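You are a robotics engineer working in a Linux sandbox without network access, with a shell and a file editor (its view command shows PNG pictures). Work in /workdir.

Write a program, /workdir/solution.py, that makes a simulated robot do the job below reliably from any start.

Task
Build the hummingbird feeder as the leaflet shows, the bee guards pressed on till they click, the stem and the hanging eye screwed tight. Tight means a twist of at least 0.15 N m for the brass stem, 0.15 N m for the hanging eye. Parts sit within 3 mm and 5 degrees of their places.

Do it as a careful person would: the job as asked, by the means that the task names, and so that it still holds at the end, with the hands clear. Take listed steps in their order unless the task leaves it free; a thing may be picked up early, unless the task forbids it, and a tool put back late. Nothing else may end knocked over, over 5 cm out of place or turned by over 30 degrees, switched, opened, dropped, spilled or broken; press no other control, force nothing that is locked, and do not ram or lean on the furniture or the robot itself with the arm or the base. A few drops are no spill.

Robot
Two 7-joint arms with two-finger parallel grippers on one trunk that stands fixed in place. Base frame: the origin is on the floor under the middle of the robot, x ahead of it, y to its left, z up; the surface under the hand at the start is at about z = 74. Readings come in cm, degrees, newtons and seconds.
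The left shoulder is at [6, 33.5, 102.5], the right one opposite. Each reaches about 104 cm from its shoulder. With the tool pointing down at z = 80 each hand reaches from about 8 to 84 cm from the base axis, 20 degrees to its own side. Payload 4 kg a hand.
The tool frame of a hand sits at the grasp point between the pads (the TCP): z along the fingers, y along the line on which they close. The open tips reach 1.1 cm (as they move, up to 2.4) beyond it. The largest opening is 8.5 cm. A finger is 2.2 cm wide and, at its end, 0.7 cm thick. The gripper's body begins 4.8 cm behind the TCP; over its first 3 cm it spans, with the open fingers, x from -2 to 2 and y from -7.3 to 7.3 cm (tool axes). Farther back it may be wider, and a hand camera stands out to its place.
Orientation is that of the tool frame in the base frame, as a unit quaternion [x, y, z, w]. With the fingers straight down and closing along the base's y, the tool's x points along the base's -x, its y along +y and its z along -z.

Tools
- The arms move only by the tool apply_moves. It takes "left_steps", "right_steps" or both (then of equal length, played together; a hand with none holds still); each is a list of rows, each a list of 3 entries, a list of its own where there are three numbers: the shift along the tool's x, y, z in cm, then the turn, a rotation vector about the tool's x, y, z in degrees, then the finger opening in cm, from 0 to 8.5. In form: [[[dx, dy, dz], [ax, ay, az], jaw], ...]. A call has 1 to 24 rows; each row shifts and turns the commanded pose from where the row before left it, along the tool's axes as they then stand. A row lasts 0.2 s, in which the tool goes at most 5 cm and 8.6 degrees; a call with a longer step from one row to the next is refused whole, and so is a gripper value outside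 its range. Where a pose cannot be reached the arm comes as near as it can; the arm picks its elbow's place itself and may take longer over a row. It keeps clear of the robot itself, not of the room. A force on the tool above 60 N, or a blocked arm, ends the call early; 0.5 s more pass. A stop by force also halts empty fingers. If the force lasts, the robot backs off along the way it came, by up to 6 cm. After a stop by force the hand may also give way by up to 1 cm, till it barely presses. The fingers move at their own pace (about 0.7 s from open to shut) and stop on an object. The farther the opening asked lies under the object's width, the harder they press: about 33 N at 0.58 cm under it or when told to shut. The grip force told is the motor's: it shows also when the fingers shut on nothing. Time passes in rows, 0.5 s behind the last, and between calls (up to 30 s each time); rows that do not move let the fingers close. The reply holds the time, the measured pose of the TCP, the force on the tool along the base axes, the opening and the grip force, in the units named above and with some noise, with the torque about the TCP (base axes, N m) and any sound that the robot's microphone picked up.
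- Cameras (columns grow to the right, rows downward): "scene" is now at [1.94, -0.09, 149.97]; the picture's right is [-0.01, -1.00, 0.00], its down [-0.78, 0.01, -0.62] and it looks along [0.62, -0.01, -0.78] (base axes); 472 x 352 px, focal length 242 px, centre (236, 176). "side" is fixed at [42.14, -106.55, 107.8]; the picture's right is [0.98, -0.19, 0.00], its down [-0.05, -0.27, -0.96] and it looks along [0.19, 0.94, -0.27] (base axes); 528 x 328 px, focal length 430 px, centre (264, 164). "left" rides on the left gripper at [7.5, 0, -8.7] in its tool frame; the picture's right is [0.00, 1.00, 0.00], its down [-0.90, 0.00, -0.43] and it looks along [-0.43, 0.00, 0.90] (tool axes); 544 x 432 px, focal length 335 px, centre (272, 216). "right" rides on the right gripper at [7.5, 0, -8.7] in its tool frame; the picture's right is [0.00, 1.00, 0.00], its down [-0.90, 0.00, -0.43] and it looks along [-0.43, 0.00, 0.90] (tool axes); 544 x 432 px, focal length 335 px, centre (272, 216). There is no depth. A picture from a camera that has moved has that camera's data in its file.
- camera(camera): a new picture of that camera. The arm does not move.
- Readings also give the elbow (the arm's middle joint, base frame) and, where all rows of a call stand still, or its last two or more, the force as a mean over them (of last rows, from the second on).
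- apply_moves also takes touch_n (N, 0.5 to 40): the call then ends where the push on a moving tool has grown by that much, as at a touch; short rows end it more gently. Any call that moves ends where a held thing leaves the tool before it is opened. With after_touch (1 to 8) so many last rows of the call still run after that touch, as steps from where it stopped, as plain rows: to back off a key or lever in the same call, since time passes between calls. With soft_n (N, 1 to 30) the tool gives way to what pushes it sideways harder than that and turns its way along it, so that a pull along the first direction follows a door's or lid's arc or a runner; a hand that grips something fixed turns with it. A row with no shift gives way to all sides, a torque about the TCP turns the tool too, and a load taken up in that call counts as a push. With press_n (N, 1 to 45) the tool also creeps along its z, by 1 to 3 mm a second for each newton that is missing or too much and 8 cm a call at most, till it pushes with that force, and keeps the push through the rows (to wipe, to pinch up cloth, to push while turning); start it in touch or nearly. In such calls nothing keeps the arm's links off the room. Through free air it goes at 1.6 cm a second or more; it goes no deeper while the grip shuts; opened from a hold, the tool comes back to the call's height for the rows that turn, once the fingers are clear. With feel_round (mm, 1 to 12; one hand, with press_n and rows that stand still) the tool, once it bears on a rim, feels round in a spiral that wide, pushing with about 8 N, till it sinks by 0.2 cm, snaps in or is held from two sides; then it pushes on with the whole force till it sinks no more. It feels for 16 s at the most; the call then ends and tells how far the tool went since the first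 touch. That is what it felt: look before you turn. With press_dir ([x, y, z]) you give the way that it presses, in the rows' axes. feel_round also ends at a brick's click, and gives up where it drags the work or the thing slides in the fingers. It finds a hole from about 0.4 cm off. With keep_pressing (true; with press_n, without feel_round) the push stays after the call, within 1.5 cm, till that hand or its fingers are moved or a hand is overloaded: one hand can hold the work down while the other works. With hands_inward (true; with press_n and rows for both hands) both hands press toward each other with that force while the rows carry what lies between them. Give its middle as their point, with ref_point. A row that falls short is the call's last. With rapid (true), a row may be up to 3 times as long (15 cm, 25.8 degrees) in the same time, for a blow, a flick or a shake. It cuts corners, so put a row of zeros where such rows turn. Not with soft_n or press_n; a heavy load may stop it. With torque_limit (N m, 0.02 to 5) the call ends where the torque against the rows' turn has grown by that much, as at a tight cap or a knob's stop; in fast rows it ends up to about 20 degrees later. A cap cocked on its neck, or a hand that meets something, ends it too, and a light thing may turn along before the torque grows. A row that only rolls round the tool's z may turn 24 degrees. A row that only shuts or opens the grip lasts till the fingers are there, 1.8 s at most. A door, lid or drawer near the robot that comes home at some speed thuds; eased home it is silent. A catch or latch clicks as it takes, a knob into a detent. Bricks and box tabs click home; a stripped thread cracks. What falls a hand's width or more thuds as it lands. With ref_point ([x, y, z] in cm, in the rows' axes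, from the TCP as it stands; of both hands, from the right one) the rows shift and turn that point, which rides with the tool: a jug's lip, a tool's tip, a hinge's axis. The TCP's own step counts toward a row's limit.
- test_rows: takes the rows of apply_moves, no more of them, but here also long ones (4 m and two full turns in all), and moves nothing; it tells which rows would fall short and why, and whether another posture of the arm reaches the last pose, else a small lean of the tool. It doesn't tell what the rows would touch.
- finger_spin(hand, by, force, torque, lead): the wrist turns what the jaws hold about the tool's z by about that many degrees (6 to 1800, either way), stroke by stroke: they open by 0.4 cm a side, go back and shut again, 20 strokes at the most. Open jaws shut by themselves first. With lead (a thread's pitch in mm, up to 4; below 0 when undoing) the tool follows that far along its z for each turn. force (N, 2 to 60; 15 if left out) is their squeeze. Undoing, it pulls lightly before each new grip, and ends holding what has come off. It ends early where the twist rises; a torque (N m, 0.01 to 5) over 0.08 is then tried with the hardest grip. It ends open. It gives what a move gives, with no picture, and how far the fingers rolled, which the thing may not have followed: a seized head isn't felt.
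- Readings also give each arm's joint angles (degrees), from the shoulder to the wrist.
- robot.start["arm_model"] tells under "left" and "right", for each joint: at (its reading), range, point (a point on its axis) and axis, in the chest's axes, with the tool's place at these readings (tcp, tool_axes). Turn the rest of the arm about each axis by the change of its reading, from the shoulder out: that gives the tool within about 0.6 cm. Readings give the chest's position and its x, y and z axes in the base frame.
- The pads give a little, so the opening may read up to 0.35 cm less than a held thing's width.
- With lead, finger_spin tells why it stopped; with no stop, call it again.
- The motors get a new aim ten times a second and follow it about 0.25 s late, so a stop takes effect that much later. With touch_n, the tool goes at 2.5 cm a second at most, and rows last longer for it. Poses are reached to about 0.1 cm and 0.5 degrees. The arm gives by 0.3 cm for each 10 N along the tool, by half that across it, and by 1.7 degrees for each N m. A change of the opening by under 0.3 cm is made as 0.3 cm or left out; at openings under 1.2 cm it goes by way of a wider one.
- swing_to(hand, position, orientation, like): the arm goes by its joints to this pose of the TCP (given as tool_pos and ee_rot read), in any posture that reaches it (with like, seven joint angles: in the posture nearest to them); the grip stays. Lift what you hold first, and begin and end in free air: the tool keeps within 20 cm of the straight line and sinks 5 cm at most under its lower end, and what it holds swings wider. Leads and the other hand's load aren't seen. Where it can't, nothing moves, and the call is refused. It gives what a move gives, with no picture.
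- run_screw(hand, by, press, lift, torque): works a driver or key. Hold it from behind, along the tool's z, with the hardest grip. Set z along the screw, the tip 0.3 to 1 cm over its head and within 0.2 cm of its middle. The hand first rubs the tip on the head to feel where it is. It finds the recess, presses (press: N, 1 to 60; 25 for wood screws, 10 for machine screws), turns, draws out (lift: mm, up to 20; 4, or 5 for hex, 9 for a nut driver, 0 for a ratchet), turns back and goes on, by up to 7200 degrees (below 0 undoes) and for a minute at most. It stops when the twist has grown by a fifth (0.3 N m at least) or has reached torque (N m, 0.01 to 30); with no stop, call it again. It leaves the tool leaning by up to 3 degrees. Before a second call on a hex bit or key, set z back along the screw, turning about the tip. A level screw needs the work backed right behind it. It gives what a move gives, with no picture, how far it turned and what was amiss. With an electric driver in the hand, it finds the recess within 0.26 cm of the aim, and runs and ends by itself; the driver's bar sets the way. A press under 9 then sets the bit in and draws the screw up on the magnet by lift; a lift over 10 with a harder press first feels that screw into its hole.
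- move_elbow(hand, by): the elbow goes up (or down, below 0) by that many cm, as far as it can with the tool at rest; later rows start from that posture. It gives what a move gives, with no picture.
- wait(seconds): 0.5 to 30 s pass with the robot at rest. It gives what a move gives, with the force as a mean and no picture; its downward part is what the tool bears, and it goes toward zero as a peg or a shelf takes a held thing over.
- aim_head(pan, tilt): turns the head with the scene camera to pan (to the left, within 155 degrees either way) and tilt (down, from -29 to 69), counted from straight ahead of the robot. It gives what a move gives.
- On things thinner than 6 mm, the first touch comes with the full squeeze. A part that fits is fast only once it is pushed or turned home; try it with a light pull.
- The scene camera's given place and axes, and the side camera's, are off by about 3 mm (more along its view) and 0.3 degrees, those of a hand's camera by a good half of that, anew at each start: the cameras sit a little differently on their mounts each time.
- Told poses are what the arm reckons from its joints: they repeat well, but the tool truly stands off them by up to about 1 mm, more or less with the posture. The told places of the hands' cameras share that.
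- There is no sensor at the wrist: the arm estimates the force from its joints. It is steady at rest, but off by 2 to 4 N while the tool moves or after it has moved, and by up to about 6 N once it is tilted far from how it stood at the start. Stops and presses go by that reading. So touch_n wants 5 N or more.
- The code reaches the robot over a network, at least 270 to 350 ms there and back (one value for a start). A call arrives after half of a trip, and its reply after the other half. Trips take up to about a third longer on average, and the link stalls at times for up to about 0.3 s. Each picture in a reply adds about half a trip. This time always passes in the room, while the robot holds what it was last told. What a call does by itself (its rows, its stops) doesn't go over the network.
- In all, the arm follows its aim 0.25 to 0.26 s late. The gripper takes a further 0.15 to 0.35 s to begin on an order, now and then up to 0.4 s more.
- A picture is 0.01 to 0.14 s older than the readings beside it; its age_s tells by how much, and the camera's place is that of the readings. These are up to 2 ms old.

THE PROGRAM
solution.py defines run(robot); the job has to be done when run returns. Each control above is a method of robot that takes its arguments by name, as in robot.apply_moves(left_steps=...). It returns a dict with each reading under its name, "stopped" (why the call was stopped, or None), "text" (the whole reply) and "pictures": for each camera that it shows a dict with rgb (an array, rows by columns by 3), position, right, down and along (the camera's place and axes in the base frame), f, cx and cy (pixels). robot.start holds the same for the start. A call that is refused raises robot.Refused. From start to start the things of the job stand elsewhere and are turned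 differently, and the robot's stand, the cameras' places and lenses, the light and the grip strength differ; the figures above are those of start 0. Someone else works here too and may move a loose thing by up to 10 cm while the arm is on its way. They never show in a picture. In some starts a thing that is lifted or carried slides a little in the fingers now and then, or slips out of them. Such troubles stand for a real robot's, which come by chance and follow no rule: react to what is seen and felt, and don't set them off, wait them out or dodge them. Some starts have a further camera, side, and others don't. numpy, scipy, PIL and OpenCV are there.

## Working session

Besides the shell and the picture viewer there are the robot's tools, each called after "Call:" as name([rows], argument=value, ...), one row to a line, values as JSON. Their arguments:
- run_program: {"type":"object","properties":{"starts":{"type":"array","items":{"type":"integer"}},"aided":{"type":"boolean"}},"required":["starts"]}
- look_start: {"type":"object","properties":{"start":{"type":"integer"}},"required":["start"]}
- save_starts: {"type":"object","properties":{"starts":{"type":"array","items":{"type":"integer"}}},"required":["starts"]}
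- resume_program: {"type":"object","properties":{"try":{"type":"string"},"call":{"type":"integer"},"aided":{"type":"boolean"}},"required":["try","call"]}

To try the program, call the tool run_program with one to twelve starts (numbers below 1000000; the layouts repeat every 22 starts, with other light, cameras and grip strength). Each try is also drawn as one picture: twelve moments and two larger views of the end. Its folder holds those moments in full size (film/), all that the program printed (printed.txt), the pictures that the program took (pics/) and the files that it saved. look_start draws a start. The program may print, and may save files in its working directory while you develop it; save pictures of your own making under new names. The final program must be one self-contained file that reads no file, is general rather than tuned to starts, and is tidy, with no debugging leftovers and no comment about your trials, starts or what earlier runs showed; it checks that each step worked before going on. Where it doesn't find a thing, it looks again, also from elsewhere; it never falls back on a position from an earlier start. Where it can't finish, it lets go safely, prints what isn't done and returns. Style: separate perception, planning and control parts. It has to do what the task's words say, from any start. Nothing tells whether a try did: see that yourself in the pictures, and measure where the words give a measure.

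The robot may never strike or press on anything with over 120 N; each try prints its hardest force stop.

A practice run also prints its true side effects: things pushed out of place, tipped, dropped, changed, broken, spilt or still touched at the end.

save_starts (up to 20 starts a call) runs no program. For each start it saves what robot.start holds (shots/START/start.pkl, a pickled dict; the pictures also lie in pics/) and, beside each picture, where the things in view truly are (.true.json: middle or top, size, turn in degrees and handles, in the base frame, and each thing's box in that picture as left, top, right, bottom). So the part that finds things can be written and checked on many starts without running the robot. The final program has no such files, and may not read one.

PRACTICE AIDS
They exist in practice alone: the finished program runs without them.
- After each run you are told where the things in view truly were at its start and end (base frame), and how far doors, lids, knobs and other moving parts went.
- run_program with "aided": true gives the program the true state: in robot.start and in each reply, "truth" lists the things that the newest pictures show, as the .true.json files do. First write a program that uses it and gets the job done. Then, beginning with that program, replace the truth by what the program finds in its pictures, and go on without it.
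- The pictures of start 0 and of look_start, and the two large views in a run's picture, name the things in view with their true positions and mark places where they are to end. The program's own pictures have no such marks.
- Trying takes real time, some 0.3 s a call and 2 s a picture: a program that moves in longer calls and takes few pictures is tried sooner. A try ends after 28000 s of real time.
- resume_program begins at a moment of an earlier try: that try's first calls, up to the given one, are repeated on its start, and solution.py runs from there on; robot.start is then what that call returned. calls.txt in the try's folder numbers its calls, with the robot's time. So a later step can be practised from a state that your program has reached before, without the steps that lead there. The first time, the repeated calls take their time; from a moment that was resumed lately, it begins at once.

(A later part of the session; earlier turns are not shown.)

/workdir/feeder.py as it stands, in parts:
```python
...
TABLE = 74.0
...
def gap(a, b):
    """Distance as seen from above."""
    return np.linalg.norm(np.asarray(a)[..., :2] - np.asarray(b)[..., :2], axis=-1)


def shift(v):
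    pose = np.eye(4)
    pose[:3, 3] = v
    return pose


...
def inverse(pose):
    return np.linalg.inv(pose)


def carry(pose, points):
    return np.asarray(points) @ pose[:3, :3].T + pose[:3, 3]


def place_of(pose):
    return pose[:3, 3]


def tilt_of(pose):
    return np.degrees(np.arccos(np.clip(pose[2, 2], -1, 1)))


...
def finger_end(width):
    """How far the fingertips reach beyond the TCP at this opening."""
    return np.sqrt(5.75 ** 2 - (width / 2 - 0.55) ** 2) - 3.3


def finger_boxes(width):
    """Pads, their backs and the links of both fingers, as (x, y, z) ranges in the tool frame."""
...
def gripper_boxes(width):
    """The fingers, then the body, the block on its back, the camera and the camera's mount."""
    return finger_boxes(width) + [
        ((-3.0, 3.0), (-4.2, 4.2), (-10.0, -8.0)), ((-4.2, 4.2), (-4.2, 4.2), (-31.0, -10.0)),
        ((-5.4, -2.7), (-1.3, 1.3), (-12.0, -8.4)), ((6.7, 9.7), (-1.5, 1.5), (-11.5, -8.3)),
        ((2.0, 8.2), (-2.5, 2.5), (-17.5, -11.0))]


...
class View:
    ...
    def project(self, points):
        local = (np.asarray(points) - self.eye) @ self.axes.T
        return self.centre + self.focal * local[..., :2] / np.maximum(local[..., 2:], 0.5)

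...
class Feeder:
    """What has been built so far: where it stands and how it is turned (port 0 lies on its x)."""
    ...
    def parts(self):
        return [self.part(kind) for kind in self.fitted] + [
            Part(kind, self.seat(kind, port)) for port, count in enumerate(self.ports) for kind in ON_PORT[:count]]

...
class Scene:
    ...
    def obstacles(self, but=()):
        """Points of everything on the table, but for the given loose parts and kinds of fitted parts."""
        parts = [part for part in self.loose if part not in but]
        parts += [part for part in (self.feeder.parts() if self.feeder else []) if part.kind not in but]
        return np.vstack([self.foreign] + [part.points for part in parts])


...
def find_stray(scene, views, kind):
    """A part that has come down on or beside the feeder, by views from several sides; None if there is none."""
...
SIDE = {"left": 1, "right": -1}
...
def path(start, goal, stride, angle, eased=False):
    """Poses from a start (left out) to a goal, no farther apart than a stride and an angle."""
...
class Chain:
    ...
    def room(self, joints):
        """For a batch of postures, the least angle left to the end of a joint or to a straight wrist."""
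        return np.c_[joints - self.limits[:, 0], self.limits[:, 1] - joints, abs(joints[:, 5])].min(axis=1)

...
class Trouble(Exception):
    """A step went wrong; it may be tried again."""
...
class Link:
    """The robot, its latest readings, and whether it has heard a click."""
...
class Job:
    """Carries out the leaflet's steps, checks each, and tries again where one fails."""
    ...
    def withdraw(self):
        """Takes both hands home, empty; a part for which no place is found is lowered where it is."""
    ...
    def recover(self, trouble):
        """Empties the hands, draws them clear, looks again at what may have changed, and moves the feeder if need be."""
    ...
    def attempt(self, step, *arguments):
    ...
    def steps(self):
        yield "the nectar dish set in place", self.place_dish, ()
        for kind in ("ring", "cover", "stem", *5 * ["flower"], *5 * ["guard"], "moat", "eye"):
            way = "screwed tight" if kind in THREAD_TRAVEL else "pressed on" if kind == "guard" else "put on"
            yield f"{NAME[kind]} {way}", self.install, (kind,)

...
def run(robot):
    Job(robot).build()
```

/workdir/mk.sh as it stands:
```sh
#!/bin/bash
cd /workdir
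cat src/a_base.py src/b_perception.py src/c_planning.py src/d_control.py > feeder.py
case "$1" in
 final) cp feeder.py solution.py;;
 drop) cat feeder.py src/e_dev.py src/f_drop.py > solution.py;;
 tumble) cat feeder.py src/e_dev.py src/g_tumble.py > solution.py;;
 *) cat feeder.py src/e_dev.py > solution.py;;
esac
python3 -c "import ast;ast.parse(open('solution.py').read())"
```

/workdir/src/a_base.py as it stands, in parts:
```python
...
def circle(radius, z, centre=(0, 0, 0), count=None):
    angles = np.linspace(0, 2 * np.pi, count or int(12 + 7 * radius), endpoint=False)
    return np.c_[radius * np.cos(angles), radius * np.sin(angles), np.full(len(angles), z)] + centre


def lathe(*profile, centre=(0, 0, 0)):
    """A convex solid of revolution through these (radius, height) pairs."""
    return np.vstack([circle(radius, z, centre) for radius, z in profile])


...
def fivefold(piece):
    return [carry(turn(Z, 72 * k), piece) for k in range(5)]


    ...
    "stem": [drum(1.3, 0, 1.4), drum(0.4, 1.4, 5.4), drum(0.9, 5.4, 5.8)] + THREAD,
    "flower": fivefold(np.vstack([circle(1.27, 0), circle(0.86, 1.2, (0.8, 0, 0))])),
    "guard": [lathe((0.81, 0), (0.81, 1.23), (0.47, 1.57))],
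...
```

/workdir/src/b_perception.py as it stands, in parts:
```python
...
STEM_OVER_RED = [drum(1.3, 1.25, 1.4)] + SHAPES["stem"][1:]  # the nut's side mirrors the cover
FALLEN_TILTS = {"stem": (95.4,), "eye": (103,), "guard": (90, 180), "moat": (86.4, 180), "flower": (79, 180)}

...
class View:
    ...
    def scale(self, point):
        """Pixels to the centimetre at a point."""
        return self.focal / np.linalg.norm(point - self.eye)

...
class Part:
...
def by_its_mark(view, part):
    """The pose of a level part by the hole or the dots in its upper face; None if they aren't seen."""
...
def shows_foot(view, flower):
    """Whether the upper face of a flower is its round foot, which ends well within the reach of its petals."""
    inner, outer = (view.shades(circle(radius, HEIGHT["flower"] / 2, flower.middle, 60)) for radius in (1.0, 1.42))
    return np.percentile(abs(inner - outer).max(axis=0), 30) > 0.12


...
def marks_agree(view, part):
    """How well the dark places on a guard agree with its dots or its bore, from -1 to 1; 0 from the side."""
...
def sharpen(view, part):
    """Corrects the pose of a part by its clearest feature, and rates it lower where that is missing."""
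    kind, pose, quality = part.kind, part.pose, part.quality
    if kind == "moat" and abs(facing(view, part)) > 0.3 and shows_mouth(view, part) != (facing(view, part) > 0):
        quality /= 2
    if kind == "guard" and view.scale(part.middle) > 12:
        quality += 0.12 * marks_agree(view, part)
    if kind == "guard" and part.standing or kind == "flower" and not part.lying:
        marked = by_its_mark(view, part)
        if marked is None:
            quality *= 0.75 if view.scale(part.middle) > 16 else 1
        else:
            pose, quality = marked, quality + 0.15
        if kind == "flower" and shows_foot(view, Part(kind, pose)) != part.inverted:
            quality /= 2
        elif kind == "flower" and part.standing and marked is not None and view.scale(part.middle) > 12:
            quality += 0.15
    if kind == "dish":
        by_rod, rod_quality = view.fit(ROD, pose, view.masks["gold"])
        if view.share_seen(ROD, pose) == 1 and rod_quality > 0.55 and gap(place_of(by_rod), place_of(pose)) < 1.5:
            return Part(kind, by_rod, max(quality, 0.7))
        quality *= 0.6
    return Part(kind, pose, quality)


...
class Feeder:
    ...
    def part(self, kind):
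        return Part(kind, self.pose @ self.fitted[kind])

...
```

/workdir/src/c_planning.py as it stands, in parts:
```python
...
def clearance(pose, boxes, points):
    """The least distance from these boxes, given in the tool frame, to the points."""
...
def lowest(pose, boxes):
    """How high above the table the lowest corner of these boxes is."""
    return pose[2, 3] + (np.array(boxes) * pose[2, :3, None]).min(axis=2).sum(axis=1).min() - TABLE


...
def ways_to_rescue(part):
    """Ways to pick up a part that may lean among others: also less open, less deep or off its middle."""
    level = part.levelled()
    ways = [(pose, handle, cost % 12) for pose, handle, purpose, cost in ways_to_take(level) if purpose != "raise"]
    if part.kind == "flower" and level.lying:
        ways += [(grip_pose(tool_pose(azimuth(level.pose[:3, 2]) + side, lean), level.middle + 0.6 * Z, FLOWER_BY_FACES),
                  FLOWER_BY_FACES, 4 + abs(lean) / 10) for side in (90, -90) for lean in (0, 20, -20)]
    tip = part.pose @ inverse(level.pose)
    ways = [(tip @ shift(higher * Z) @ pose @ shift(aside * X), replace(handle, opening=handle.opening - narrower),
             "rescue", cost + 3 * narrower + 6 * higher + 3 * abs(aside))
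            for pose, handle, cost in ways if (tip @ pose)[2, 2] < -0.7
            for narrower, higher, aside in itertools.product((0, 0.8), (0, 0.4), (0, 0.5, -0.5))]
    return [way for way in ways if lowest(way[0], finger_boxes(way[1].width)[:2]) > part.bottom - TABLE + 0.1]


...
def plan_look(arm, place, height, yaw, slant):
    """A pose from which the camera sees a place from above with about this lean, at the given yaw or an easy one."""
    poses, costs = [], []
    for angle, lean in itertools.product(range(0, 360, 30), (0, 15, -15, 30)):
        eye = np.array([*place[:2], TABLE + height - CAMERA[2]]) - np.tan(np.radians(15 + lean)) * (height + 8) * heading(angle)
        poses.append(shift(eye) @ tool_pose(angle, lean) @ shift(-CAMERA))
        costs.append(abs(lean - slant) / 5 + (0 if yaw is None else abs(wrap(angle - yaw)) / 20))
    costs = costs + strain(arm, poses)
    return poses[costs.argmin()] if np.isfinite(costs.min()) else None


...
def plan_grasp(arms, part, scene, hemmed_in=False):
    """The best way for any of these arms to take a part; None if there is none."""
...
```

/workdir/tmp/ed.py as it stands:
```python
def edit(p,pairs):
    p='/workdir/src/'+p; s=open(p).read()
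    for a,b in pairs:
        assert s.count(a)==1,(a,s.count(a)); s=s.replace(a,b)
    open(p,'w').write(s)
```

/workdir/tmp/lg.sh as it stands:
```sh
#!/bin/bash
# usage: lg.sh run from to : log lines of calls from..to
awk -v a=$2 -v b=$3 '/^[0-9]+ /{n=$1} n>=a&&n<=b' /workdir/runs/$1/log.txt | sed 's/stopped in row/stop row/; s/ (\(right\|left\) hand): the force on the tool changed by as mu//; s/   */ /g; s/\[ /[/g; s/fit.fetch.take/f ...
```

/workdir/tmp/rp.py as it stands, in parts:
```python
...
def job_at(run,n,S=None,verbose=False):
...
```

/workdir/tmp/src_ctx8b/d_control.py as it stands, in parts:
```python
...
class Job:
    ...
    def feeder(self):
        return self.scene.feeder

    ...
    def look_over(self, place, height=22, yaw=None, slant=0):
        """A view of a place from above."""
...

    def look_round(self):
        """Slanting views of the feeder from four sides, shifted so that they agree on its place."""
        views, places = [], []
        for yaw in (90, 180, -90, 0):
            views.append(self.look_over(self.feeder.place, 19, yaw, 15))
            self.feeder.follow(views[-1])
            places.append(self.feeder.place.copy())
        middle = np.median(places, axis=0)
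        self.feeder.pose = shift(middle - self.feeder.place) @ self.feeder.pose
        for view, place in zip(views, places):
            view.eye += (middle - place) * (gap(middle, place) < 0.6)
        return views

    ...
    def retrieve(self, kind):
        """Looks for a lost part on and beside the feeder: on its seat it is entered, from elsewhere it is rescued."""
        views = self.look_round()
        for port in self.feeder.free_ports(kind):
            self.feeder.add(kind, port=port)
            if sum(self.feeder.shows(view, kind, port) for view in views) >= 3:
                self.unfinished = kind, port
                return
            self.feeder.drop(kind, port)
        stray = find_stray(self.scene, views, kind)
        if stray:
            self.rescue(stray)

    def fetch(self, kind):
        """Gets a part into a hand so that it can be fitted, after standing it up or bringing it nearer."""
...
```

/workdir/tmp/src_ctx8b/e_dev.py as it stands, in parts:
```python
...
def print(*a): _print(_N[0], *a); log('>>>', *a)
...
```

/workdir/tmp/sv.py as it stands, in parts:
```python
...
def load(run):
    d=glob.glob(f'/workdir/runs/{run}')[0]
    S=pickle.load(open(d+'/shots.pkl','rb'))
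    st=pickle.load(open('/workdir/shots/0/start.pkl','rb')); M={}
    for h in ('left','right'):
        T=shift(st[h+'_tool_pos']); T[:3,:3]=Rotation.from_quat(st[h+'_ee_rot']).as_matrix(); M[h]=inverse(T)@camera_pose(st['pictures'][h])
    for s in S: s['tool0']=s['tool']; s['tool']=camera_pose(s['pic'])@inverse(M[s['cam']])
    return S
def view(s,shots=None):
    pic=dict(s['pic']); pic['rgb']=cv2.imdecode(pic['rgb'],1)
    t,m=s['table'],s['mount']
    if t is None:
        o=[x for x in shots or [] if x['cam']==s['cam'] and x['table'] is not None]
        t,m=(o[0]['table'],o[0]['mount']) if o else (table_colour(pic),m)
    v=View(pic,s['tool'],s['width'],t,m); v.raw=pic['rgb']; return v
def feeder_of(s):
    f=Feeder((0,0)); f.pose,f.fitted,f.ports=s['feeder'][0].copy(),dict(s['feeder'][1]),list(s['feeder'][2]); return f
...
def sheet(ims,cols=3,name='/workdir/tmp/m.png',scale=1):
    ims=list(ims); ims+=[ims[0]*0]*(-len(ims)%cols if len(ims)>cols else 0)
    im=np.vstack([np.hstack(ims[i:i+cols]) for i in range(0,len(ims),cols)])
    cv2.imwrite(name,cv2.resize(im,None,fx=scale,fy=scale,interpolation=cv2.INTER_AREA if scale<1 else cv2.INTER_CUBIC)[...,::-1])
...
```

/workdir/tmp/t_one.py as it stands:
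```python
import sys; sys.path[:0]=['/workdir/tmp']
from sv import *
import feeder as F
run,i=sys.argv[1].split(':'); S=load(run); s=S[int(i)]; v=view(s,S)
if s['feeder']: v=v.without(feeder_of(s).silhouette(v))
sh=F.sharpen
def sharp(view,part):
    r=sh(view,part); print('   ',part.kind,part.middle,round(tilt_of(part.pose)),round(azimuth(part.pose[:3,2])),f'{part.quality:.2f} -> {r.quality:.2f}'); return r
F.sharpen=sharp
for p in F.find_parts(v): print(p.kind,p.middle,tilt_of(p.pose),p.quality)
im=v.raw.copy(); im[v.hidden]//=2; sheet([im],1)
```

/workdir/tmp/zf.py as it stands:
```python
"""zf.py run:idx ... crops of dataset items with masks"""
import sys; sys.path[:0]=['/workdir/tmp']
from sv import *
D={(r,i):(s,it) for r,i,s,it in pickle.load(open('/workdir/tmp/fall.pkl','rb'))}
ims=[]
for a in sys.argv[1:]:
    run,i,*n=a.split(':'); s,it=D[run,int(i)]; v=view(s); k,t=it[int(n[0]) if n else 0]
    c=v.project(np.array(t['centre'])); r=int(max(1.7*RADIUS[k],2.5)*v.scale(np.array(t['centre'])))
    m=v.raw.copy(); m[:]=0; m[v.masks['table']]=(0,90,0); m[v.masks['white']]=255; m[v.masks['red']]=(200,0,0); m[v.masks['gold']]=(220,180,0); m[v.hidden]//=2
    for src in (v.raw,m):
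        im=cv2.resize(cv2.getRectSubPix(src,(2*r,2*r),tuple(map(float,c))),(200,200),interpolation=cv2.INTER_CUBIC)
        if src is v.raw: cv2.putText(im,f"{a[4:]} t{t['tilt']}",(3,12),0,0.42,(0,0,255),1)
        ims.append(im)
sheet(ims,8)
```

```bash
cd /workdir; python3 tmp/zf.py 030_start51:{19,42,52,56} 030_start52:{73,83} 030_start54:{33,45,64,70,75,77} 030_start56:{28,31,40} 030_start55:{81,23} 030_start56:{56,72} 030_start53:31; python3 tmp/t_one.py 030_start51:42 >tmp/o.txt; cat tmp/o.txt; python3 tmp/zf.py 030_start51:{19,42,52,56} 030_start52:{73,83} 030_start54:{33,45,64,70,75,77} 030_start56:{28,31,40} 030_start55:{81,23} 030_start56:{56,72}
```

```text
    moat [61.6  27.72 75.4 ] 0 0 0.32 -> 0.16
    moat [61.76 27.9  75.4 ] 180 0 0.26 -> 0.26
    moat [61.67 26.85 76.36] 86 -95 0.60 -> 0.60
    moat [60.7  27.03 76.36] 86 -104 0.61 -> 0.30
    moat [60.69 27.24 76.36] 86 93 0.25 -> 0.25
    moat [60.66 27.11 76.36] 86 94 0.31 -> 0.31
    ring [62.23 35.73 74.8 ] 0 0 0.77 -> 0.77
    cover [59.85 35.72 75.45] 0 0 0.55 -> 0.55
    dish [59.63 10.93 77.2 ] 0 0 0.93 -> 0.56
    flower [48.86 23.33 74.6 ] 0 0 0.31 -> 0.61
    flower [48.96 23.44 74.6 ] 180 -13 0.28 -> 0.22
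    flower [48.53 23.1  75.52] 79 -117 0.61 -> 0.61
    flower [49.13 23.16 75.52] 79 62 0.59 -> 0.59
    flower [49.13 23.16 75.52] 79 62 0.59 -> 0.59
    flower [49.13 23.16 75.52] 79 63 0.59 -> 0.59
flower [49.45 23.89 74.6 ] 0.0 0.6143433760384818Traceback (most recent call last):
  File "/workdir/tmp/zf.py", line 7, in <module>
    run,i,*n=a.split(':'); s,it=D[run,int(i)]; v=view(s); k,t=it[int(n[0]) if n else 0]
                                ~^^^^^^^^^^^^
KeyError: ('030_start53', 31)
```

View /workdir/tmp/m.png

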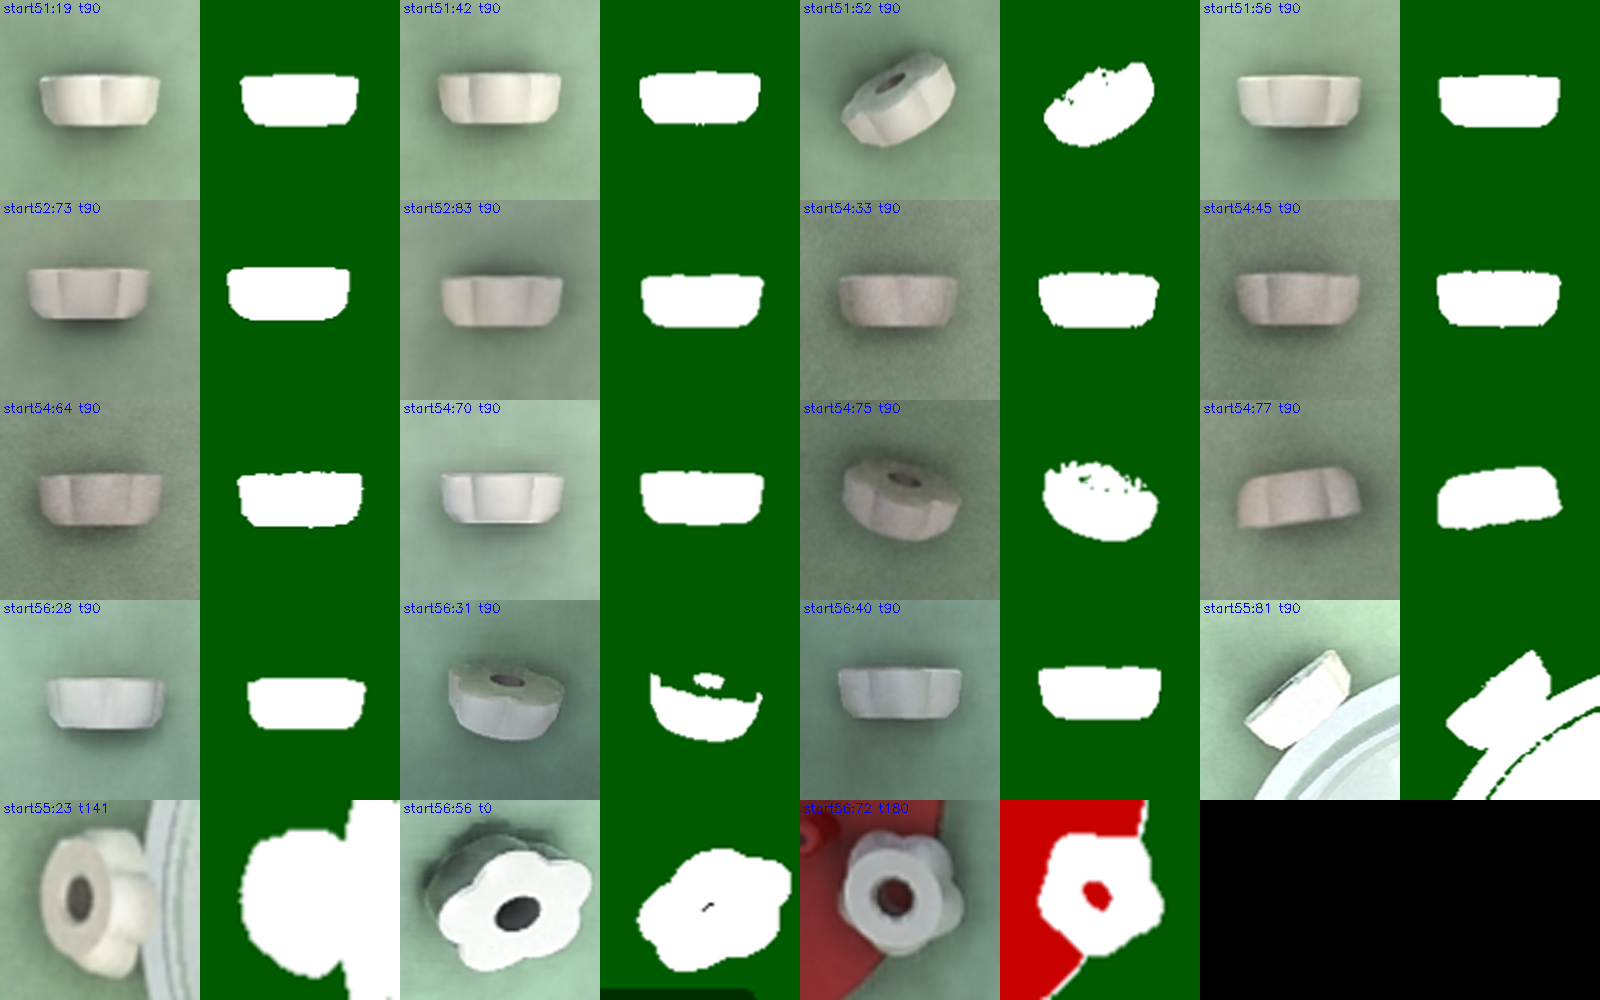

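```bash
cd /workdir; cat > tmp/e3.py <<'E'
import sys; sys.path[:0]=['/workdir/tmp']
from ed import edit
edit('a_base.py',[('''fivefold(np.vstack([circle(1.27, 0), circle(0.86, 1.2, (0.8, 0, 0))]))''','''fivefold(np.vstack([circle(1.25, 0), lathe((0.78, 0.3), (0.86, 1.2), centre=(0.8, 0, 0))]))''')])
edit('b_perception.py',[
('"flower": (79, 180)}','"flower": (90, 180)}'),
('''    if kind == "guard" and view.scale(part.middle) > 12:
        quality += 0.12 * marks_agree(view, part)
    if kind == "guard" and part.standing or kind == "flower" and not part.lying:
        marked = by_its_mark(view, part)
        if marked is None:
            quality *= 0.75 if view.scale(part.middle) > 16 else 1
        else:
            pose, quality = marked, quality + 0.15
        if kind == "flower" and shows_foot(view, Part(kind, pose)) != part.inverted:
            quality /= 2
        elif kind == "flower" and part.standing and marked is not None and view.scale(part.middle) > 12:
            quality += 0.15
''','''    if kind == "guard" and view.scale(part.middle) > 12:
        quality += 0.12 * marks_agree(view, part)
    if kind == "guard" and part.standing:
        marked = by_its_mark(view, part)
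        if marked is not None:
            return Part(kind, marked, quality + 0.15)
        quality *= 0.75 if view.scale(part.middle) > 16 else 1
    if kind == "flower" and not part.lying:
        marked = by_its_mark(view, part)
        if marked is not None and shows_foot(view, Part(kind, marked)) == part.inverted:
            return Part(kind, marked, 1.4 * quality)
        quality *= 0.6
'''),
])
E
python3 tmp/e3.py; ./mk.sh; python3 tmp/t_fall.py flower | grep -v "flower 141\|030_start5[56].*none" | cut -c1-330
```

```text
027_start14 32 .fetch.take.sight.look flower 0 yaw 133.0 -> none None scale 12 slant 32 from -75
027_start14 34 recover.look_over.look flower 0 yaw 133.0 -> none None scale 10 slant 27 from -86
027_start18 40 _feeder.look_over.look flower 0 yaw 11.0 -> none None scale 8 slant 34 from 74
029_start43 98 recover.look_over.look flower 90 yaw 131.0 -> 90 q0.81 dir 20 err 0.08 scale 8 slant 42 from -109
029_start43 99 _feeder.look_over.look flower 90 yaw 131.0 -> 0 q0.95 dir 0 err 0.30 scale 7 slant 46 from -101
029_start43 100 .fetch.take.sight.look flower 90 yaw 131.0 -> 90 q0.72 dir -138 err 0.07 scale 18 slant 20 from -118
029_start44 71 recover.look_over.look flower 90 yaw 174.0 -> 90 q0.71 dir 86 err 0.14 scale 10 slant 25 from 69
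029_start44 72 _feeder.look_over.look flower 90 yaw 174.0 -> 90 q0.69 dir 89 err 0.22 scale 9 slant 32 from 79
029_start44 74 .fetch.take.sight.look flower 90 yaw 174.0 -> none None scale 15 slant 49 from -96
029_start47 75 k_round.look_over.look flower 0 yaw 69.0 -> none None scale 6 slant 60 from -169
029_start47 108 .fetch.take.sight.look flower 90 yaw -9.0 -> 90 q0.68 dir 52 err 0.38 scale 15 slant 48 from 80
029_start48 75 k_round.look_over.look flower 90 yaw 161.0 -> none None scale 6 slant 59 from -141
029_start48 78 t_on.fetch.search.look flower 90 yaw 161.0 -> 90 q0.71 dir -87 err 0.26 scale 7 slant 48 from -143
029_start48 80 .fetch.take.sight.look flower 90 yaw 161.0 -> 90 q0.54 dir -104 err 0.08 scale 15 slant 48 from -90
030_start51 19 _loose.take.sight.look flower 90 yaw -40.0 -> 90 q0.91 dir -130 err 0.03 scale 17 slant 1 from -27
030_start51 42 _loose.take.sight.look flower 90 yaw 150.0 -> 90 q0.95 dir -120 err 0.04 scale 17 slant 1 from -51
030_start51 44 d.again.look_over.look flower 90 yaw 149.0 -> 90 q0.76 dir -122 err 0.06 scale 11 slant 14 from -118
030_start51 52 _loose.take.sight.look flower 90 yaw 149.0 -> 90 q0.79 dir -122 err 0.02 scale 18 slant 21 from -153
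030_start51 56 _loose.take.sight.look flower 90 yaw -160.0 -> 90 q0.94 dir 110 err 0.05 scale 17 slant 1 from 31
030_start52 73 _loose.take.sight.look flower 90 yaw 35.0 -> 90 q0.91 dir 125 err 0.33 scale 18 slant 2 from -156
030_start52 83 _loose.take.sight.look flower 90 yaw -145.0 -> 90 q0.89 dir -55 err 0.07 scale 17 slant 1 from 41
030_start54 33 _loose.take.sight.look flower 90 yaw 175.0 -> 90 q0.87 dir -95 err 0.08 scale 18 slant 1 from 82
030_start54 45 _loose.take.sight.look flower 90 yaw 165.0 -> 90 q0.90 dir -105 err 0.06 scale 18 slant 1 from 81
030_start54 47 d.again.look_over.look flower 90 yaw 164.0 -> 90 q0.82 dir -104 err 0.00 scale 11 slant 13 from -119
030_start54 55 _loose.take.sight.look flower 90 yaw 164.0 -> 90 q0.83 dir -108 err 0.04 scale 18 slant 21 from -153
030_start54 64 _loose.take.sight.look flower 90 yaw 161.0 -> 90 q0.92 dir -109 err 0.04 scale 18 slant 1 from 15
030_start54 65 recover.look_over.look flower 90 yaw -123.0 -> 90 q0.85 dir -33 err 0.06 scale 11 slant 4 from -14
030_start54 66 _loose.take.sight.look flower 90 yaw -123.0 -> 90 q0.89 dir -32 err 0.10 scale 17 slant 1 from -97
030_start54 70 _loose.take.sight.look flower 90 yaw 75.0 -> 90 q0.91 dir 165 err 0.06 scale 17 slant 0 from -122
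030_start54 72 d.again.look_over.look flower 90 yaw 76.0 -> 90 q0.81 dir 167 err 0.14 scale 11 slant 15 from 152
030_start54 75 _loose.take.sight.look flower 90 yaw 76.0 -> 90 q0.84 dir 166 err 0.09 scale 18 slant 22 from -178
030_start54 77 _loose.take.sight.look flower 90 yaw 114.0 -> 90 q0.89 dir -156 err 0.09 scale 18 slant 1 from -174
030_start54 84 _loose.take.sight.look flower 90 yaw 165.0 -> 90 q0.86 dir -105 err 0.04 scale 18 slant 1 from 119
030_start56 28 _loose.take.sight.look flower 90 yaw 20.0 -> 90 q0.93 dir 110 err 0.21 scale 17 slant 1 from -119
030_start56 30 d.again.look_over.look flower 90 yaw 21.0 -> 90 q0.75 dir 111 err 0.15 scale 11 slant 13 from 118
030_start56 31 _loose.take.sight.look flower 90 yaw 21.0 -> 90 q0.76 dir 111 err 0.13 scale 18 slant 20 from 118
030_start56 40 _loose.take.sight.look flower 90 yaw 10.0 -> 90 q0.92 dir -80 err 0.13 scale 17 slant 1 from 162
[(('flower', 0, 'none'), 4), (('flower', 0, 0), 154), (('flower', 180, 'none'), 22), (('flower', 180, 180), 73), (('flower', 90, 'none'), 10), (('flower', 90, 0), 1), (('flower', 90, 90), 30)]
```

```bash
cd /workdir; bash tmp/lg.sh 030_start52 283 305 170 | cut -c1-175 | sed 's/_build.again._fetch_loose.//'; grep -n ">>>\|DROPPED" runs/029_start42/log.txt | tail -14 | cut -c1-140
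```

```text
283 take.sight.look shot 73
 sight (0.4) flower [49.03 -24.92 75.52] t79 q0.64 true [49.3, -25.1, 75.4] yaw 35.0 tilt 90 err [-0.27 0.18]
 plan_grasp (0.1) flower right raise 2.5 [48.47 -24.2 76.5 ] y-52 l45
284 take.pinch.travel.move 602s r 12 [48.54 -24.21 80.46] y-53 l45.0 w 4.82 F [1 -1 0] M 0.29 q [31 46 -16 117 76 59 19] 
285 take.pinch.feel 604s r 8 [48.57 -24.24 76.48] y-53 l44.9 w 4.82 F [-1 0 0] M 0.44 q [32 52 -14 117 80 57 14] 
286 take.pinch.grip 606s r 2 [48.57 -24.25 76.51] y-53 l44.9 w 2.99 F [-2 0 0] M 0.42 q [32 52 -14 117 80 57 14] 
287 take.pinch.look shot 74
 measure_held (0.0) None
>>> raise true [49.5, -25.0, 75.5] yaw 37.0 tilt 90 err [-0.43 0.11]
 plan_put_down (0.2) [48.65 -24.25 76.68] y120 l34
288 put_down.travel.move 612s r 24 [48.72 -24.29 80.63] y163 l36.5 w 2.99 F [2 -1 0] M -0.08 q [36 41 0 114 58 45 -103] 
289 put_down.travel.move 614s r 8 [48.74 -24.29 81.04] y135 l34.9 w 0.0 F [1 1 1] M 0.09 q [39 40 5 113 51 42 -123] stop row 4 (right hand): the
>>> Trouble: the flower slipped out of the fingers.
290 _build.recover.free_hand.grip 616s r 2 [48.74 -24.29 81.06] y135 l35.0 w 1.48 F [1 1 1] M 0.08 q [39 40 5 113 51 42 -123] 
291 _build.recover.free_hand.rise.move 618s r 5 [48.69 -24.28 89.16] y135 l34.8 w 1.48 F [-1 1 2] M 0.05 q [37 30 2 110 45 52 -112] 
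292 _build.recover.look_over.travel.move 621s r 13 [48.73 -24.85 95.92] y90 l0.1 w 8.53 F [0 0 0] M 0.0 q [10 22 -2 96 1 62 -101] 
293 _build.recover.look_over.look shot 75
 plan_grasp (0.1) flower right raise 2.0 [39.6 -19.62 76.5 ] y135 l45
294 take.travel.move 626s r 13 [42.57 -22.71 82.28] y135 l44.7 w 4.82 F [0 -1 0] M -0.08 q [-19 54 -22 90 -13 72 -37] 
295 take.sight.look shot 76
296 take.sight.rise.move 628s r 5 [42.57 -22.73 89.19] y135 l44.6 w 8.53 F [0 -1 0] M -0.13 q [-19 46 -22 89 -15 80 -40] 
297 take.sight.look shot 77
 sight (0.2) flower [39.04 -18.86 74.6 ] t180 q0.97 true [39.0, -18.9, 74.6] yaw -164.0 tilt 180 err [0.04 0.04]
 plan_grasp (0.1) flower right raise 0.5 [39.72 -19.54 76.5 ] y135 l45
298 take.pinch.travel.move 631s r 8 [39.72 -19.67 78.97] y135 l45.0 w 4.82 F [1 -1 2] M 0.03 q [-16 56 -22 96 -14 64 -37] 
299 take.pinch.settle.move 632s r 1 [39.74 -19.68 78.99] y135 l45.0 w 4.82 F [1 -1 1] M 0.0 q [-16 56 -22 96 -14 64 -37] 
300 take.pinch.settle.move 633s r 1 [39.71 -19.56 79. ] y135 l45.1 w 4.82 F [1 -2 2] M 0.04 q [-16 56 -22 97 -15 64 -37] 
301 take.pinch.feel 635s r 5 [39.74 -19.61 76.52] y135 l45.1 w 4.82 F [2 -1 1] M 0.09 q [-16 58 -22 96 -14 61 -36] 
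302 take.pinch.grip 637s r 2 [39.73 -19.61 76.56] y135 l45.0 w 2.95 F [2 -1 1] M 0.11 q [-16 58 -22 96 -14 61 -36] 
303 take.pinch.look shot 78
 measure_held (0.0) None
>>> raise true [39.1, -18.8, 74.6] yaw -163.0 tilt 180 err [-0.09 -0.0
 plan_put_down (0.2) [49.63 -23.08 76.56] y75 l45
304 put_down.travel.move 640s r 24 [40.16 -19.76 79.71] y132 l41.8 w 0.0 F [0 0 0] M 0.0 q [-13 53 -20 96 -14 64 -41] stop row 7 (right hand): t
>>> Trouble: the flower slipped out of the fingers.
305 _build.recover.free_hand.grip 641s r 2 [40.19 -19.75 79.72] y132 l41.8 w 1.48 F [0 0 0] M -0.02 q [-13 53 -20 96 -14 64 -41] 
642:      DROPPED moat from [56.61 -1.94 87.28] feeder [46.98 -7.17 74.  ]
643:>>> Trouble: TEST drop of the moat.
707:      DROPPED eye from [45.31 -6.84 90.25] feeder [46.77 -7.22 74.  ]
708:>>> Trouble: TEST drop of the eye.
746:>>> Trouble: the hanging eye can't be got at.
794:>>> Trouble: the hanging eye can't be got at.
841:>>> Trouble: the hanging eye can't be got at.
888:>>> Trouble: the hanging eye can't be got at.
937:>>> Trouble: the hanging eye can't be got at.
984:>>> Trouble: the hanging eye can't be got at.
1032:>>> Trouble: the hanging eye can't be got at.
1081:>>> Trouble: the hanging eye can't be got at.
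1129:>>> Trouble: the hanging eye can't be got at.
1130:>>> Not done: hanging eye screwed tight.
```

```bash
cd /workdir; sed -n 707,748p runs/029_start42/log.txt | grep "shot\|find_stray\|plan_\|>>>" | cut -c1-170; grep -n "DROPPED moat" -A45 runs/029_start49/log.txt | grep "shot\|find_stray\|plan_\|>>>" | cut -c1-170
```

```text
>>> Trouble: TEST drop of the eye.
426 recover.look_over.look shot 108
428 recover.find_feeder.look_over.look shot 109
430 install.retrieve.look_round.look_over.look shot 110
432 install.retrieve.look_round.look_over.look shot 111
434 install.retrieve.look_round.look_over.look shot 112
437 install.retrieve.look_round.look_over.look shot 113
      find_stray (1.3) eye [46.9  -7.29 89.36] t62 q0.87 true [47.0, -7.3, 89.4] yaw -171.0 tilt 63 err [-0.1   0.01] bottom 87.18
      plan_grasp (0.1) eye None
>>> Trouble: the hanging eye can't be got at.
662->>> Trouble: TEST drop of the moat.
666-397 recover.look_over.look shot 100
668-399 recover.find_feeder.look_over.look shot 101
671-401 install.retrieve.look_round.look_over.look shot 102
674-403 install.retrieve.look_round.look_over.look shot 103
677-405 install.retrieve.look_round.look_over.look shot 104
681-408 install.retrieve.look_round.look_over.look shot 105
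691-      find_stray (0.7) None
694-411 install.put_on.fetch.search.look shot 106
696-413 install.put_on.fetch.search.look shot 107
698-415 install.put_on.fetch.search.look shot 108
700-417 install.put_on.fetch.search.look shot 109
702-419 install.put_on.fetch.search.look shot 110
704-421 install.put_on.fetch.search.look shot 111
706-423 install.put_on.fetch.search.look shot 112
```

```bash
cd /workdir; python3 - <<'E'
import sys; sys.path[:0]=['/workdir/tmp']
from sv import *
ims=[]
for run,idx in(('029_start42',range(110,114)),('029_start49',range(102,106))):
    S=load(run)
    for i in idx:
        v=view(S[i],S); c=v.project(feeder_of(S[i]).place+(13 if run[-1]=='2' else 6)*Z); r=90 if run[-1]=='2' else 150
        ims.append(cv2.resize(cv2.getRectSubPix(v.raw,(2*r,2*r),tuple(map(float,c))),(360,360),interpolation=cv2.INTER_CUBIC))
sheet(ims,4)
E
```

```text
(no output)
```

View /workdir/tmp/m.png

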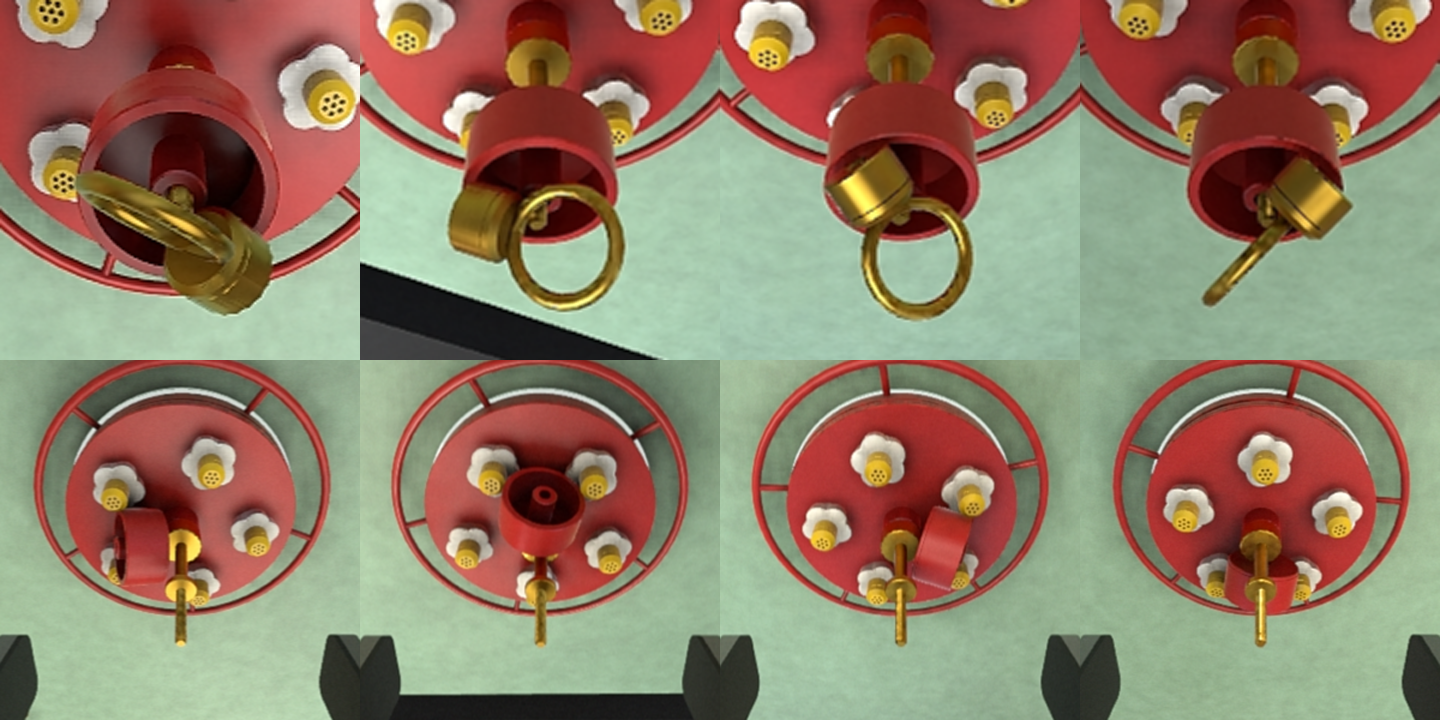

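```bash
cd /workdir; cat > tmp/e4.py <<'E'
import sys; sys.path[:0]=['/workdir/tmp']
from ed import edit
edit('c_planning.py',[
('''    tip = part.pose @ inverse(level.pose)
    ways = [(tip @ shift(higher * Z) @ pose @ shift(aside * X), replace(handle, opening=handle.opening - narrower),
             "rescue", cost + 3 * narrower + 6 * higher + 3 * abs(aside))
            for pose, handle, cost in ways if (tip @ pose)[2, 2] < -0.7
            for narrower, higher, aside in itertools.product((0, 0.8), (0, 0.4), (0, 0.5, -0.5))]
    return [way for way in ways if lowest(way[0], finger_boxes(way[1].width)[:2]) > part.bottom - TABLE + 0.1]
''','''    tip, variants = part.pose @ inverse(level.pose), []
    for pose, handle, cost in (way for way in ways if (tip @ way[0])[2, 2] < -0.7):
        depth = max(0.8, carry(level.pose, handle.along * Z)[2] - TABLE - lowest(pose, finger_boxes(handle.width)[:2]))
        for narrower, higher, aside in itertools.product((0, 0.8), (0, 0.45, 0.8), (0, 0.5, -0.5)):
            variant = tip @ shift(higher * depth * Z) @ pose @ shift(aside * X)
            if lowest(variant, finger_boxes(handle.width)[:2]) > part.bottom - TABLE + 0.1:
                variants.append((variant, replace(handle, opening=handle.opening - narrower), "rescue",
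                                 cost + 3 * narrower + 10 * higher ** 2 + 3 * abs(aside)))
    return variants
'''),
('itertools.product(range(0, 360, 30), (0, 15, -15, 30)):','itertools.product(range(0, 360, 30), (0, 15, -15, 30, 45)):'),
])
edit('d_control.py',[
('''    def look_round(self):''','''    def look_round(self, height, slant):'''),
('self.look_over(self.feeder.place, 19, yaw, 15)','self.look_over(self.feeder.place, height, yaw, slant)'),
('views = self.look_round()','views = self.look_round(19, 15)'),
('''        stray = find_stray(self.scene, views, kind)
        if stray:
''','''        stray = find_stray(self.scene, views, kind)
        if not stray and kind == "moat":
            stray = find_stray(self.scene, views + self.look_round(11, 45), kind)
        if stray:
'''),
])
E
python3 tmp/e4.py; ./mk.sh; cat > tmp/t_x.py <<'E'
import sys; sys.path[:0]=['/workdir/tmp']
from rp import *
import time
S=load('029_start42'); job=job_at('029_start42',437,S); sc=job.scene
views=[view(S[i],S) for i in range(110,114)]
st=find_stray(sc,views,'eye'); print(st.middle,tilt_of(st.pose),st.bottom,[ (p.kind,p.middle) for p in sc.loose])
t=time.time(); W=ways_to_rescue(st); print(len(W)); g=plan_grasp(job.arms.values(),st,sc,True); print(g,time.time()-t)
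obs=sc.obstacles(); obs=obs[obs[:,2]>st.bottom+0.1]
R=[]
for pose,h,_,c in W:
    b=gripper_boxes(h.opening); end=finger_end(h.width); own=clearance(pose,b[8:],st.points)
    r1=clearance(pose,b,obs); r2=clearance(pose,[((-1.1, 1.1), (-h.opening / 2, h.opening / 2), (end - 3.75, end))],obs)
    R.append((min(r1,r2),r1,r2,own,c,pose[2,3],pose[2,2]))
print(np.array(sorted(R)[-8:]))
E
python3 tmp/t_x.py
```

```text
[46.94 -7.29 89.4 ] 62.639489259064305 87.23531890039563 []
456
Grasp(hand='right', pose=array([[-0.27,  0.96,  0.1 , 44.94],
       [ 0.96,  0.26,  0.09, -4.54],
       [ 0.06,  0.12, -0.99, 90.37],
       [ 0.  ,  0.  ,  0.  ,  1.  ]]), handle=Handle(along=0.45, opening=3.7, width=2.2, floor=0.2), purpose='rescue', cost=np.float64(10.087275895914694)) 0.3682241439819336
[[ 0.64  0.81  0.64  3.   20.8  90.61 -0.93]
 [ 0.64  0.83  0.64  3.   19.3  90.44 -0.93]
 [ 0.64  0.83  0.64  3.   20.8  90.27 -0.93]
 [ 0.64  0.83  0.64  3.   20.8  90.27 -0.93]
 [ 0.64  0.96  0.64  3.   18.4  90.27 -0.93]
 [ 0.64  0.96  0.64  3.   16.9  90.44 -0.93]
 [ 0.64  0.96  0.64  3.   18.4  90.61 -0.93]
 [ 0.64  0.96  0.64  3.   18.4  90.27 -0.93]]
```

```bash
cd /workdir; cat > tmp/mkresume.py <<'E'
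"""mkresume.py RUN CALL [RUN CALL ...]: dev solution.py that goes on from these moments"""
import sys,base64,zlib,subprocess; sys.path[:0]=['/workdir/tmp']
from rp import *
import feeder as F
subprocess.run(['/workdir/mk.sh']); states=[]
st=pickle.load(open('/workdir/shots/0/start.pkl','rb'))
for run,n in zip(sys.argv[1::2],map(int,sys.argv[2::2])):
    S=load(run); job=job_at(run,n,S); sc=job.scene; f=sc.feeder
    own={h:[s for s in S if s['cam']==h and s['table'] is not None][0] for h in SIDE}
    states.append(dict(at=[place_of(a.pose) for a in job.arms.values()],loose=[(p.kind,p.pose,p.quality) for p in sc.loose],room=sc.room.astype(np.float16),foreign=sc.foreign.astype(np.float16),feeder=(f.pose,f.fitted,f.ports),
        arms={h:(own[h]['table'],own[h]['mount'],job.arms[h].mount) for h in SIDE},model=st['arm_model']))
    print(run,n,[(p.kind,p.middle) for p in sc.loose],list(f.fitted),f.ports)
blob=base64.b64encode(zlib.compress(pickle.dumps(states))).decode()
open('/workdir/solution.py','a').write(f'''
import base64,zlib
_STATES=pickle.loads(zlib.decompress(base64.b64decode("{blob}")))
_init0=Link.__init__
def _init(self,robot):
    _init0(self,robot); R=self.readings
    self.state=min(_STATES,key=lambda s:sum(np.linalg.norm(p-R[h+"_tool_pos"]) for p,h in zip(s["at"],SIDE)))
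    R.setdefault("arm_model",self.state["model"]); R["pictures"]={{h:dict(position=[0,0,0],right=X,down=Y,along=Z) for h in SIDE}}
Link.__init__=_init
def _build(self):
    s=self.link.state; sc=self.scene
    sc.loose=[Part(*p) for p in s["loose"]]; sc.room=s["room"].astype(float); sc.foreign=s["foreign"].astype(float)
    sc.feeder=Feeder((0,0)); sc.feeder.pose,sc.feeder.fitted,sc.feeder.ports=s["feeder"]
    for h,a in self.arms.items(): a.table,a.mount_error,a.mount=s["arms"][h]; a.jaw=min(8.5,max(0,a.width))
    self.arm=min(self.arms.values(),key=lambda a:gap(place_of(a.pose),sc.feeder.place))
    left=list(self.steps())[len(sc.feeder.parts()):]
    try:
        self.recover(Trouble())
        while left: self.attempt(left[0][1],*left[0][2]); left.pop(0)
        print("built")
    except Trouble: print("not done")
    self.withdraw()
Job.build=_build
''')
E
grep -n -B3 "TEST drop of the eye" runs/029_start42/log.txt | cut -c1-150; grep -n -B3 "TEST drop of the moat" runs/029_start49/log.txt | cut -c1-150; sed -n '420,424p' runs/029_start42/calls.txt | cut -c1-150
```

```text
705-421 install.put_on._line_up.line_up.travel.move._play 1005s l 23 [45.33 -6.85 94.72] y166 l0.1 w 4.0 F [-2 -1  2] M -0.04 q [ 21  48 -52  68  37  
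706-422 install.put_on._line_up.line_up.travel.move._play.grip._play 1007s l 2 [45.33 -6.85 94.74] y166 l0.1 w 0.0 F [-2 -1  2] M -0.03 q [ 21  48 -52
707-      DROPPED eye from [45.31 -6.84 90.25] feeder [46.77 -7.22 74.  ]
708:>>> Trouble: TEST drop of the eye.
659-392 install.put_on._line_up.line_up.travel.move._play 905s l 24 [51.55  4.9  93.44] y36 l0.2 w 7.48 F [0 0 0] M 0.0 q [  7  45 -49  76  34  74  88
660-393 install.put_on._line_up.line_up.travel.move._play.grip._play 907s l 2 [51.56  4.91 93.44] y36 l0.2 w 0.0 F [0 0 0] M 0.0 q [  7  45 -49  76  3
661-      DROPPED moat from [51.46  4.93 90.25] feeder [49.01  3.19 74.  ]
662:>>> Trouble: TEST drop of the moat.
420 999.1 s camera
421 1005.0 s apply_moves
422 1006.9 s apply_moves
423 1008.6 s apply_moves
424 1010.5 s apply_moves
```

```bash
cd /workdir; python3 tmp/mkresume.py 029_start42 422 029_start49 393
```

```text
029_start42 422 [] ['dish', 'ring', 'cover', 'stem', 'moat'] [2, 2, 2, 2, 2]
029_start49 393 [('eye', array([70.03, 33.9 , 74.78])), ('dish', array([49.09,  5.06, 77.2 ]))] ['dish', 'ring', 'cover', 'stem'] [2, 2, 2, 2, 2]
```

```bash
cd /workdir; sed -i 's/sc=job.scene; f=sc.feeder$/sc=job.scene; f=sc.feeder; sc.loose=[p for p in sc.loose if p.kind not in f.fitted]/' tmp/mkresume.py; python3 tmp/mkresume.py 029_start42 422 029_start49 393
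```

```text
029_start42 422 [] ['dish', 'ring', 'cover', 'stem', 'moat'] [2, 2, 2, 2, 2]
029_start49 393 [('eye', array([70.03, 33.9 , 74.78]))] ['dish', 'ring', 'cover', 'stem'] [2, 2, 2, 2, 2]
```

Call:
resume_program(try="029_start42", call=422, aided=true)

```text
start 42: the program ran to its end; ended at 1368 s after 123 calls; force stops 0; side effects: none; picture: runs/031_start42/film.png
truly, at the start (base frame, cm): nectar dish middle [46.0, -6.0, 77.2], turned 174.0 degrees; perch ring middle [51.1, 15.2, 74.8], turned 179.0 degrees; feeder cover middle [73.6, -22.0, 75.4], turned -84.0 degrees; flower middle [58.7, -29.4, 74.6], turned 46.0 degrees; flower middle [78.9, -49.1, 74.6], turned -99.0 degrees; flower middle [56.1, -44.8, 74.6], turned 50.0 degrees; flower middle [52.3, -34.1, 74.6], turned 108.0 degrees; flower middle [41.6, -27.3, 74.6], turned -145.0 degrees; ant moat middle [73.6, 1.8, 75.4], turned -111.0 degrees; bee guard middle [61.6, -41.7, 74.8], turned -161.0 degrees; bee guard middle [43.2, -49.6, 74.8], turned 20.0 degrees; bee guard middle [70.4, -39.1, 74.8], turned -98.0 degrees; bee guard middle [60.0, -5.3, 74.8], turned 11.0 degrees; bee guard middle [48.4, -56.7, 74.8], turned -152.0 degrees; brass stem middle [66.3, 31.7, 75.0], turned 8.0 degrees; hanging eye middle [57.9, 39.7, 74.8], turned -53.0 degrees
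truly, at the end (base frame, cm): nectar dish middle [45.7, -7.8, 77.2], turned -174.0 degrees; perch ring middle [45.7, -7.8, 76.3], turned -5.0 degrees; feeder cover middle [45.7, -7.8, 78.3], turned -32.0 degrees; flower middle [40.8, -6.6, 78.4], turned -23.0 degrees; flower middle [43.1, -12.2, 78.4], turned -102.0 degrees; flower middle [49.0, -11.7, 78.4], turned -55.0 degrees; flower middle [50.5, -5.9, 78.4], turned -16.0 degrees; flower middle [45.3, -2.7, 78.4], turned 32.0 degrees; ant moat middle [45.6, -7.8, 86.4], turned 71.0 degrees; bee guard middle [40.8, -6.6, 79.8], turned 70.0 degrees; bee guard middle [50.5, -5.9, 79.8], turned -135.0 degrees; bee guard middle [45.4, -2.7, 79.8], turned 93.0 degrees; bee guard middle [43.1, -12.2, 79.8], turned -127.0 degrees; bee guard middle [49.0, -11.7, 79.8], turned 165.0 degrees; brass stem middle [45.7, -7.8, 84.1], turned -174.0 degrees; hanging eye middle [45.7, -7.8, 90.4], turned 179.0 degrees
23 Trouble: the fingers missed the hanging eye.
115 The hanging eye took a twist of 0.31 N m.
118 built
123 calls, 1368 s robot, 656 s real
```

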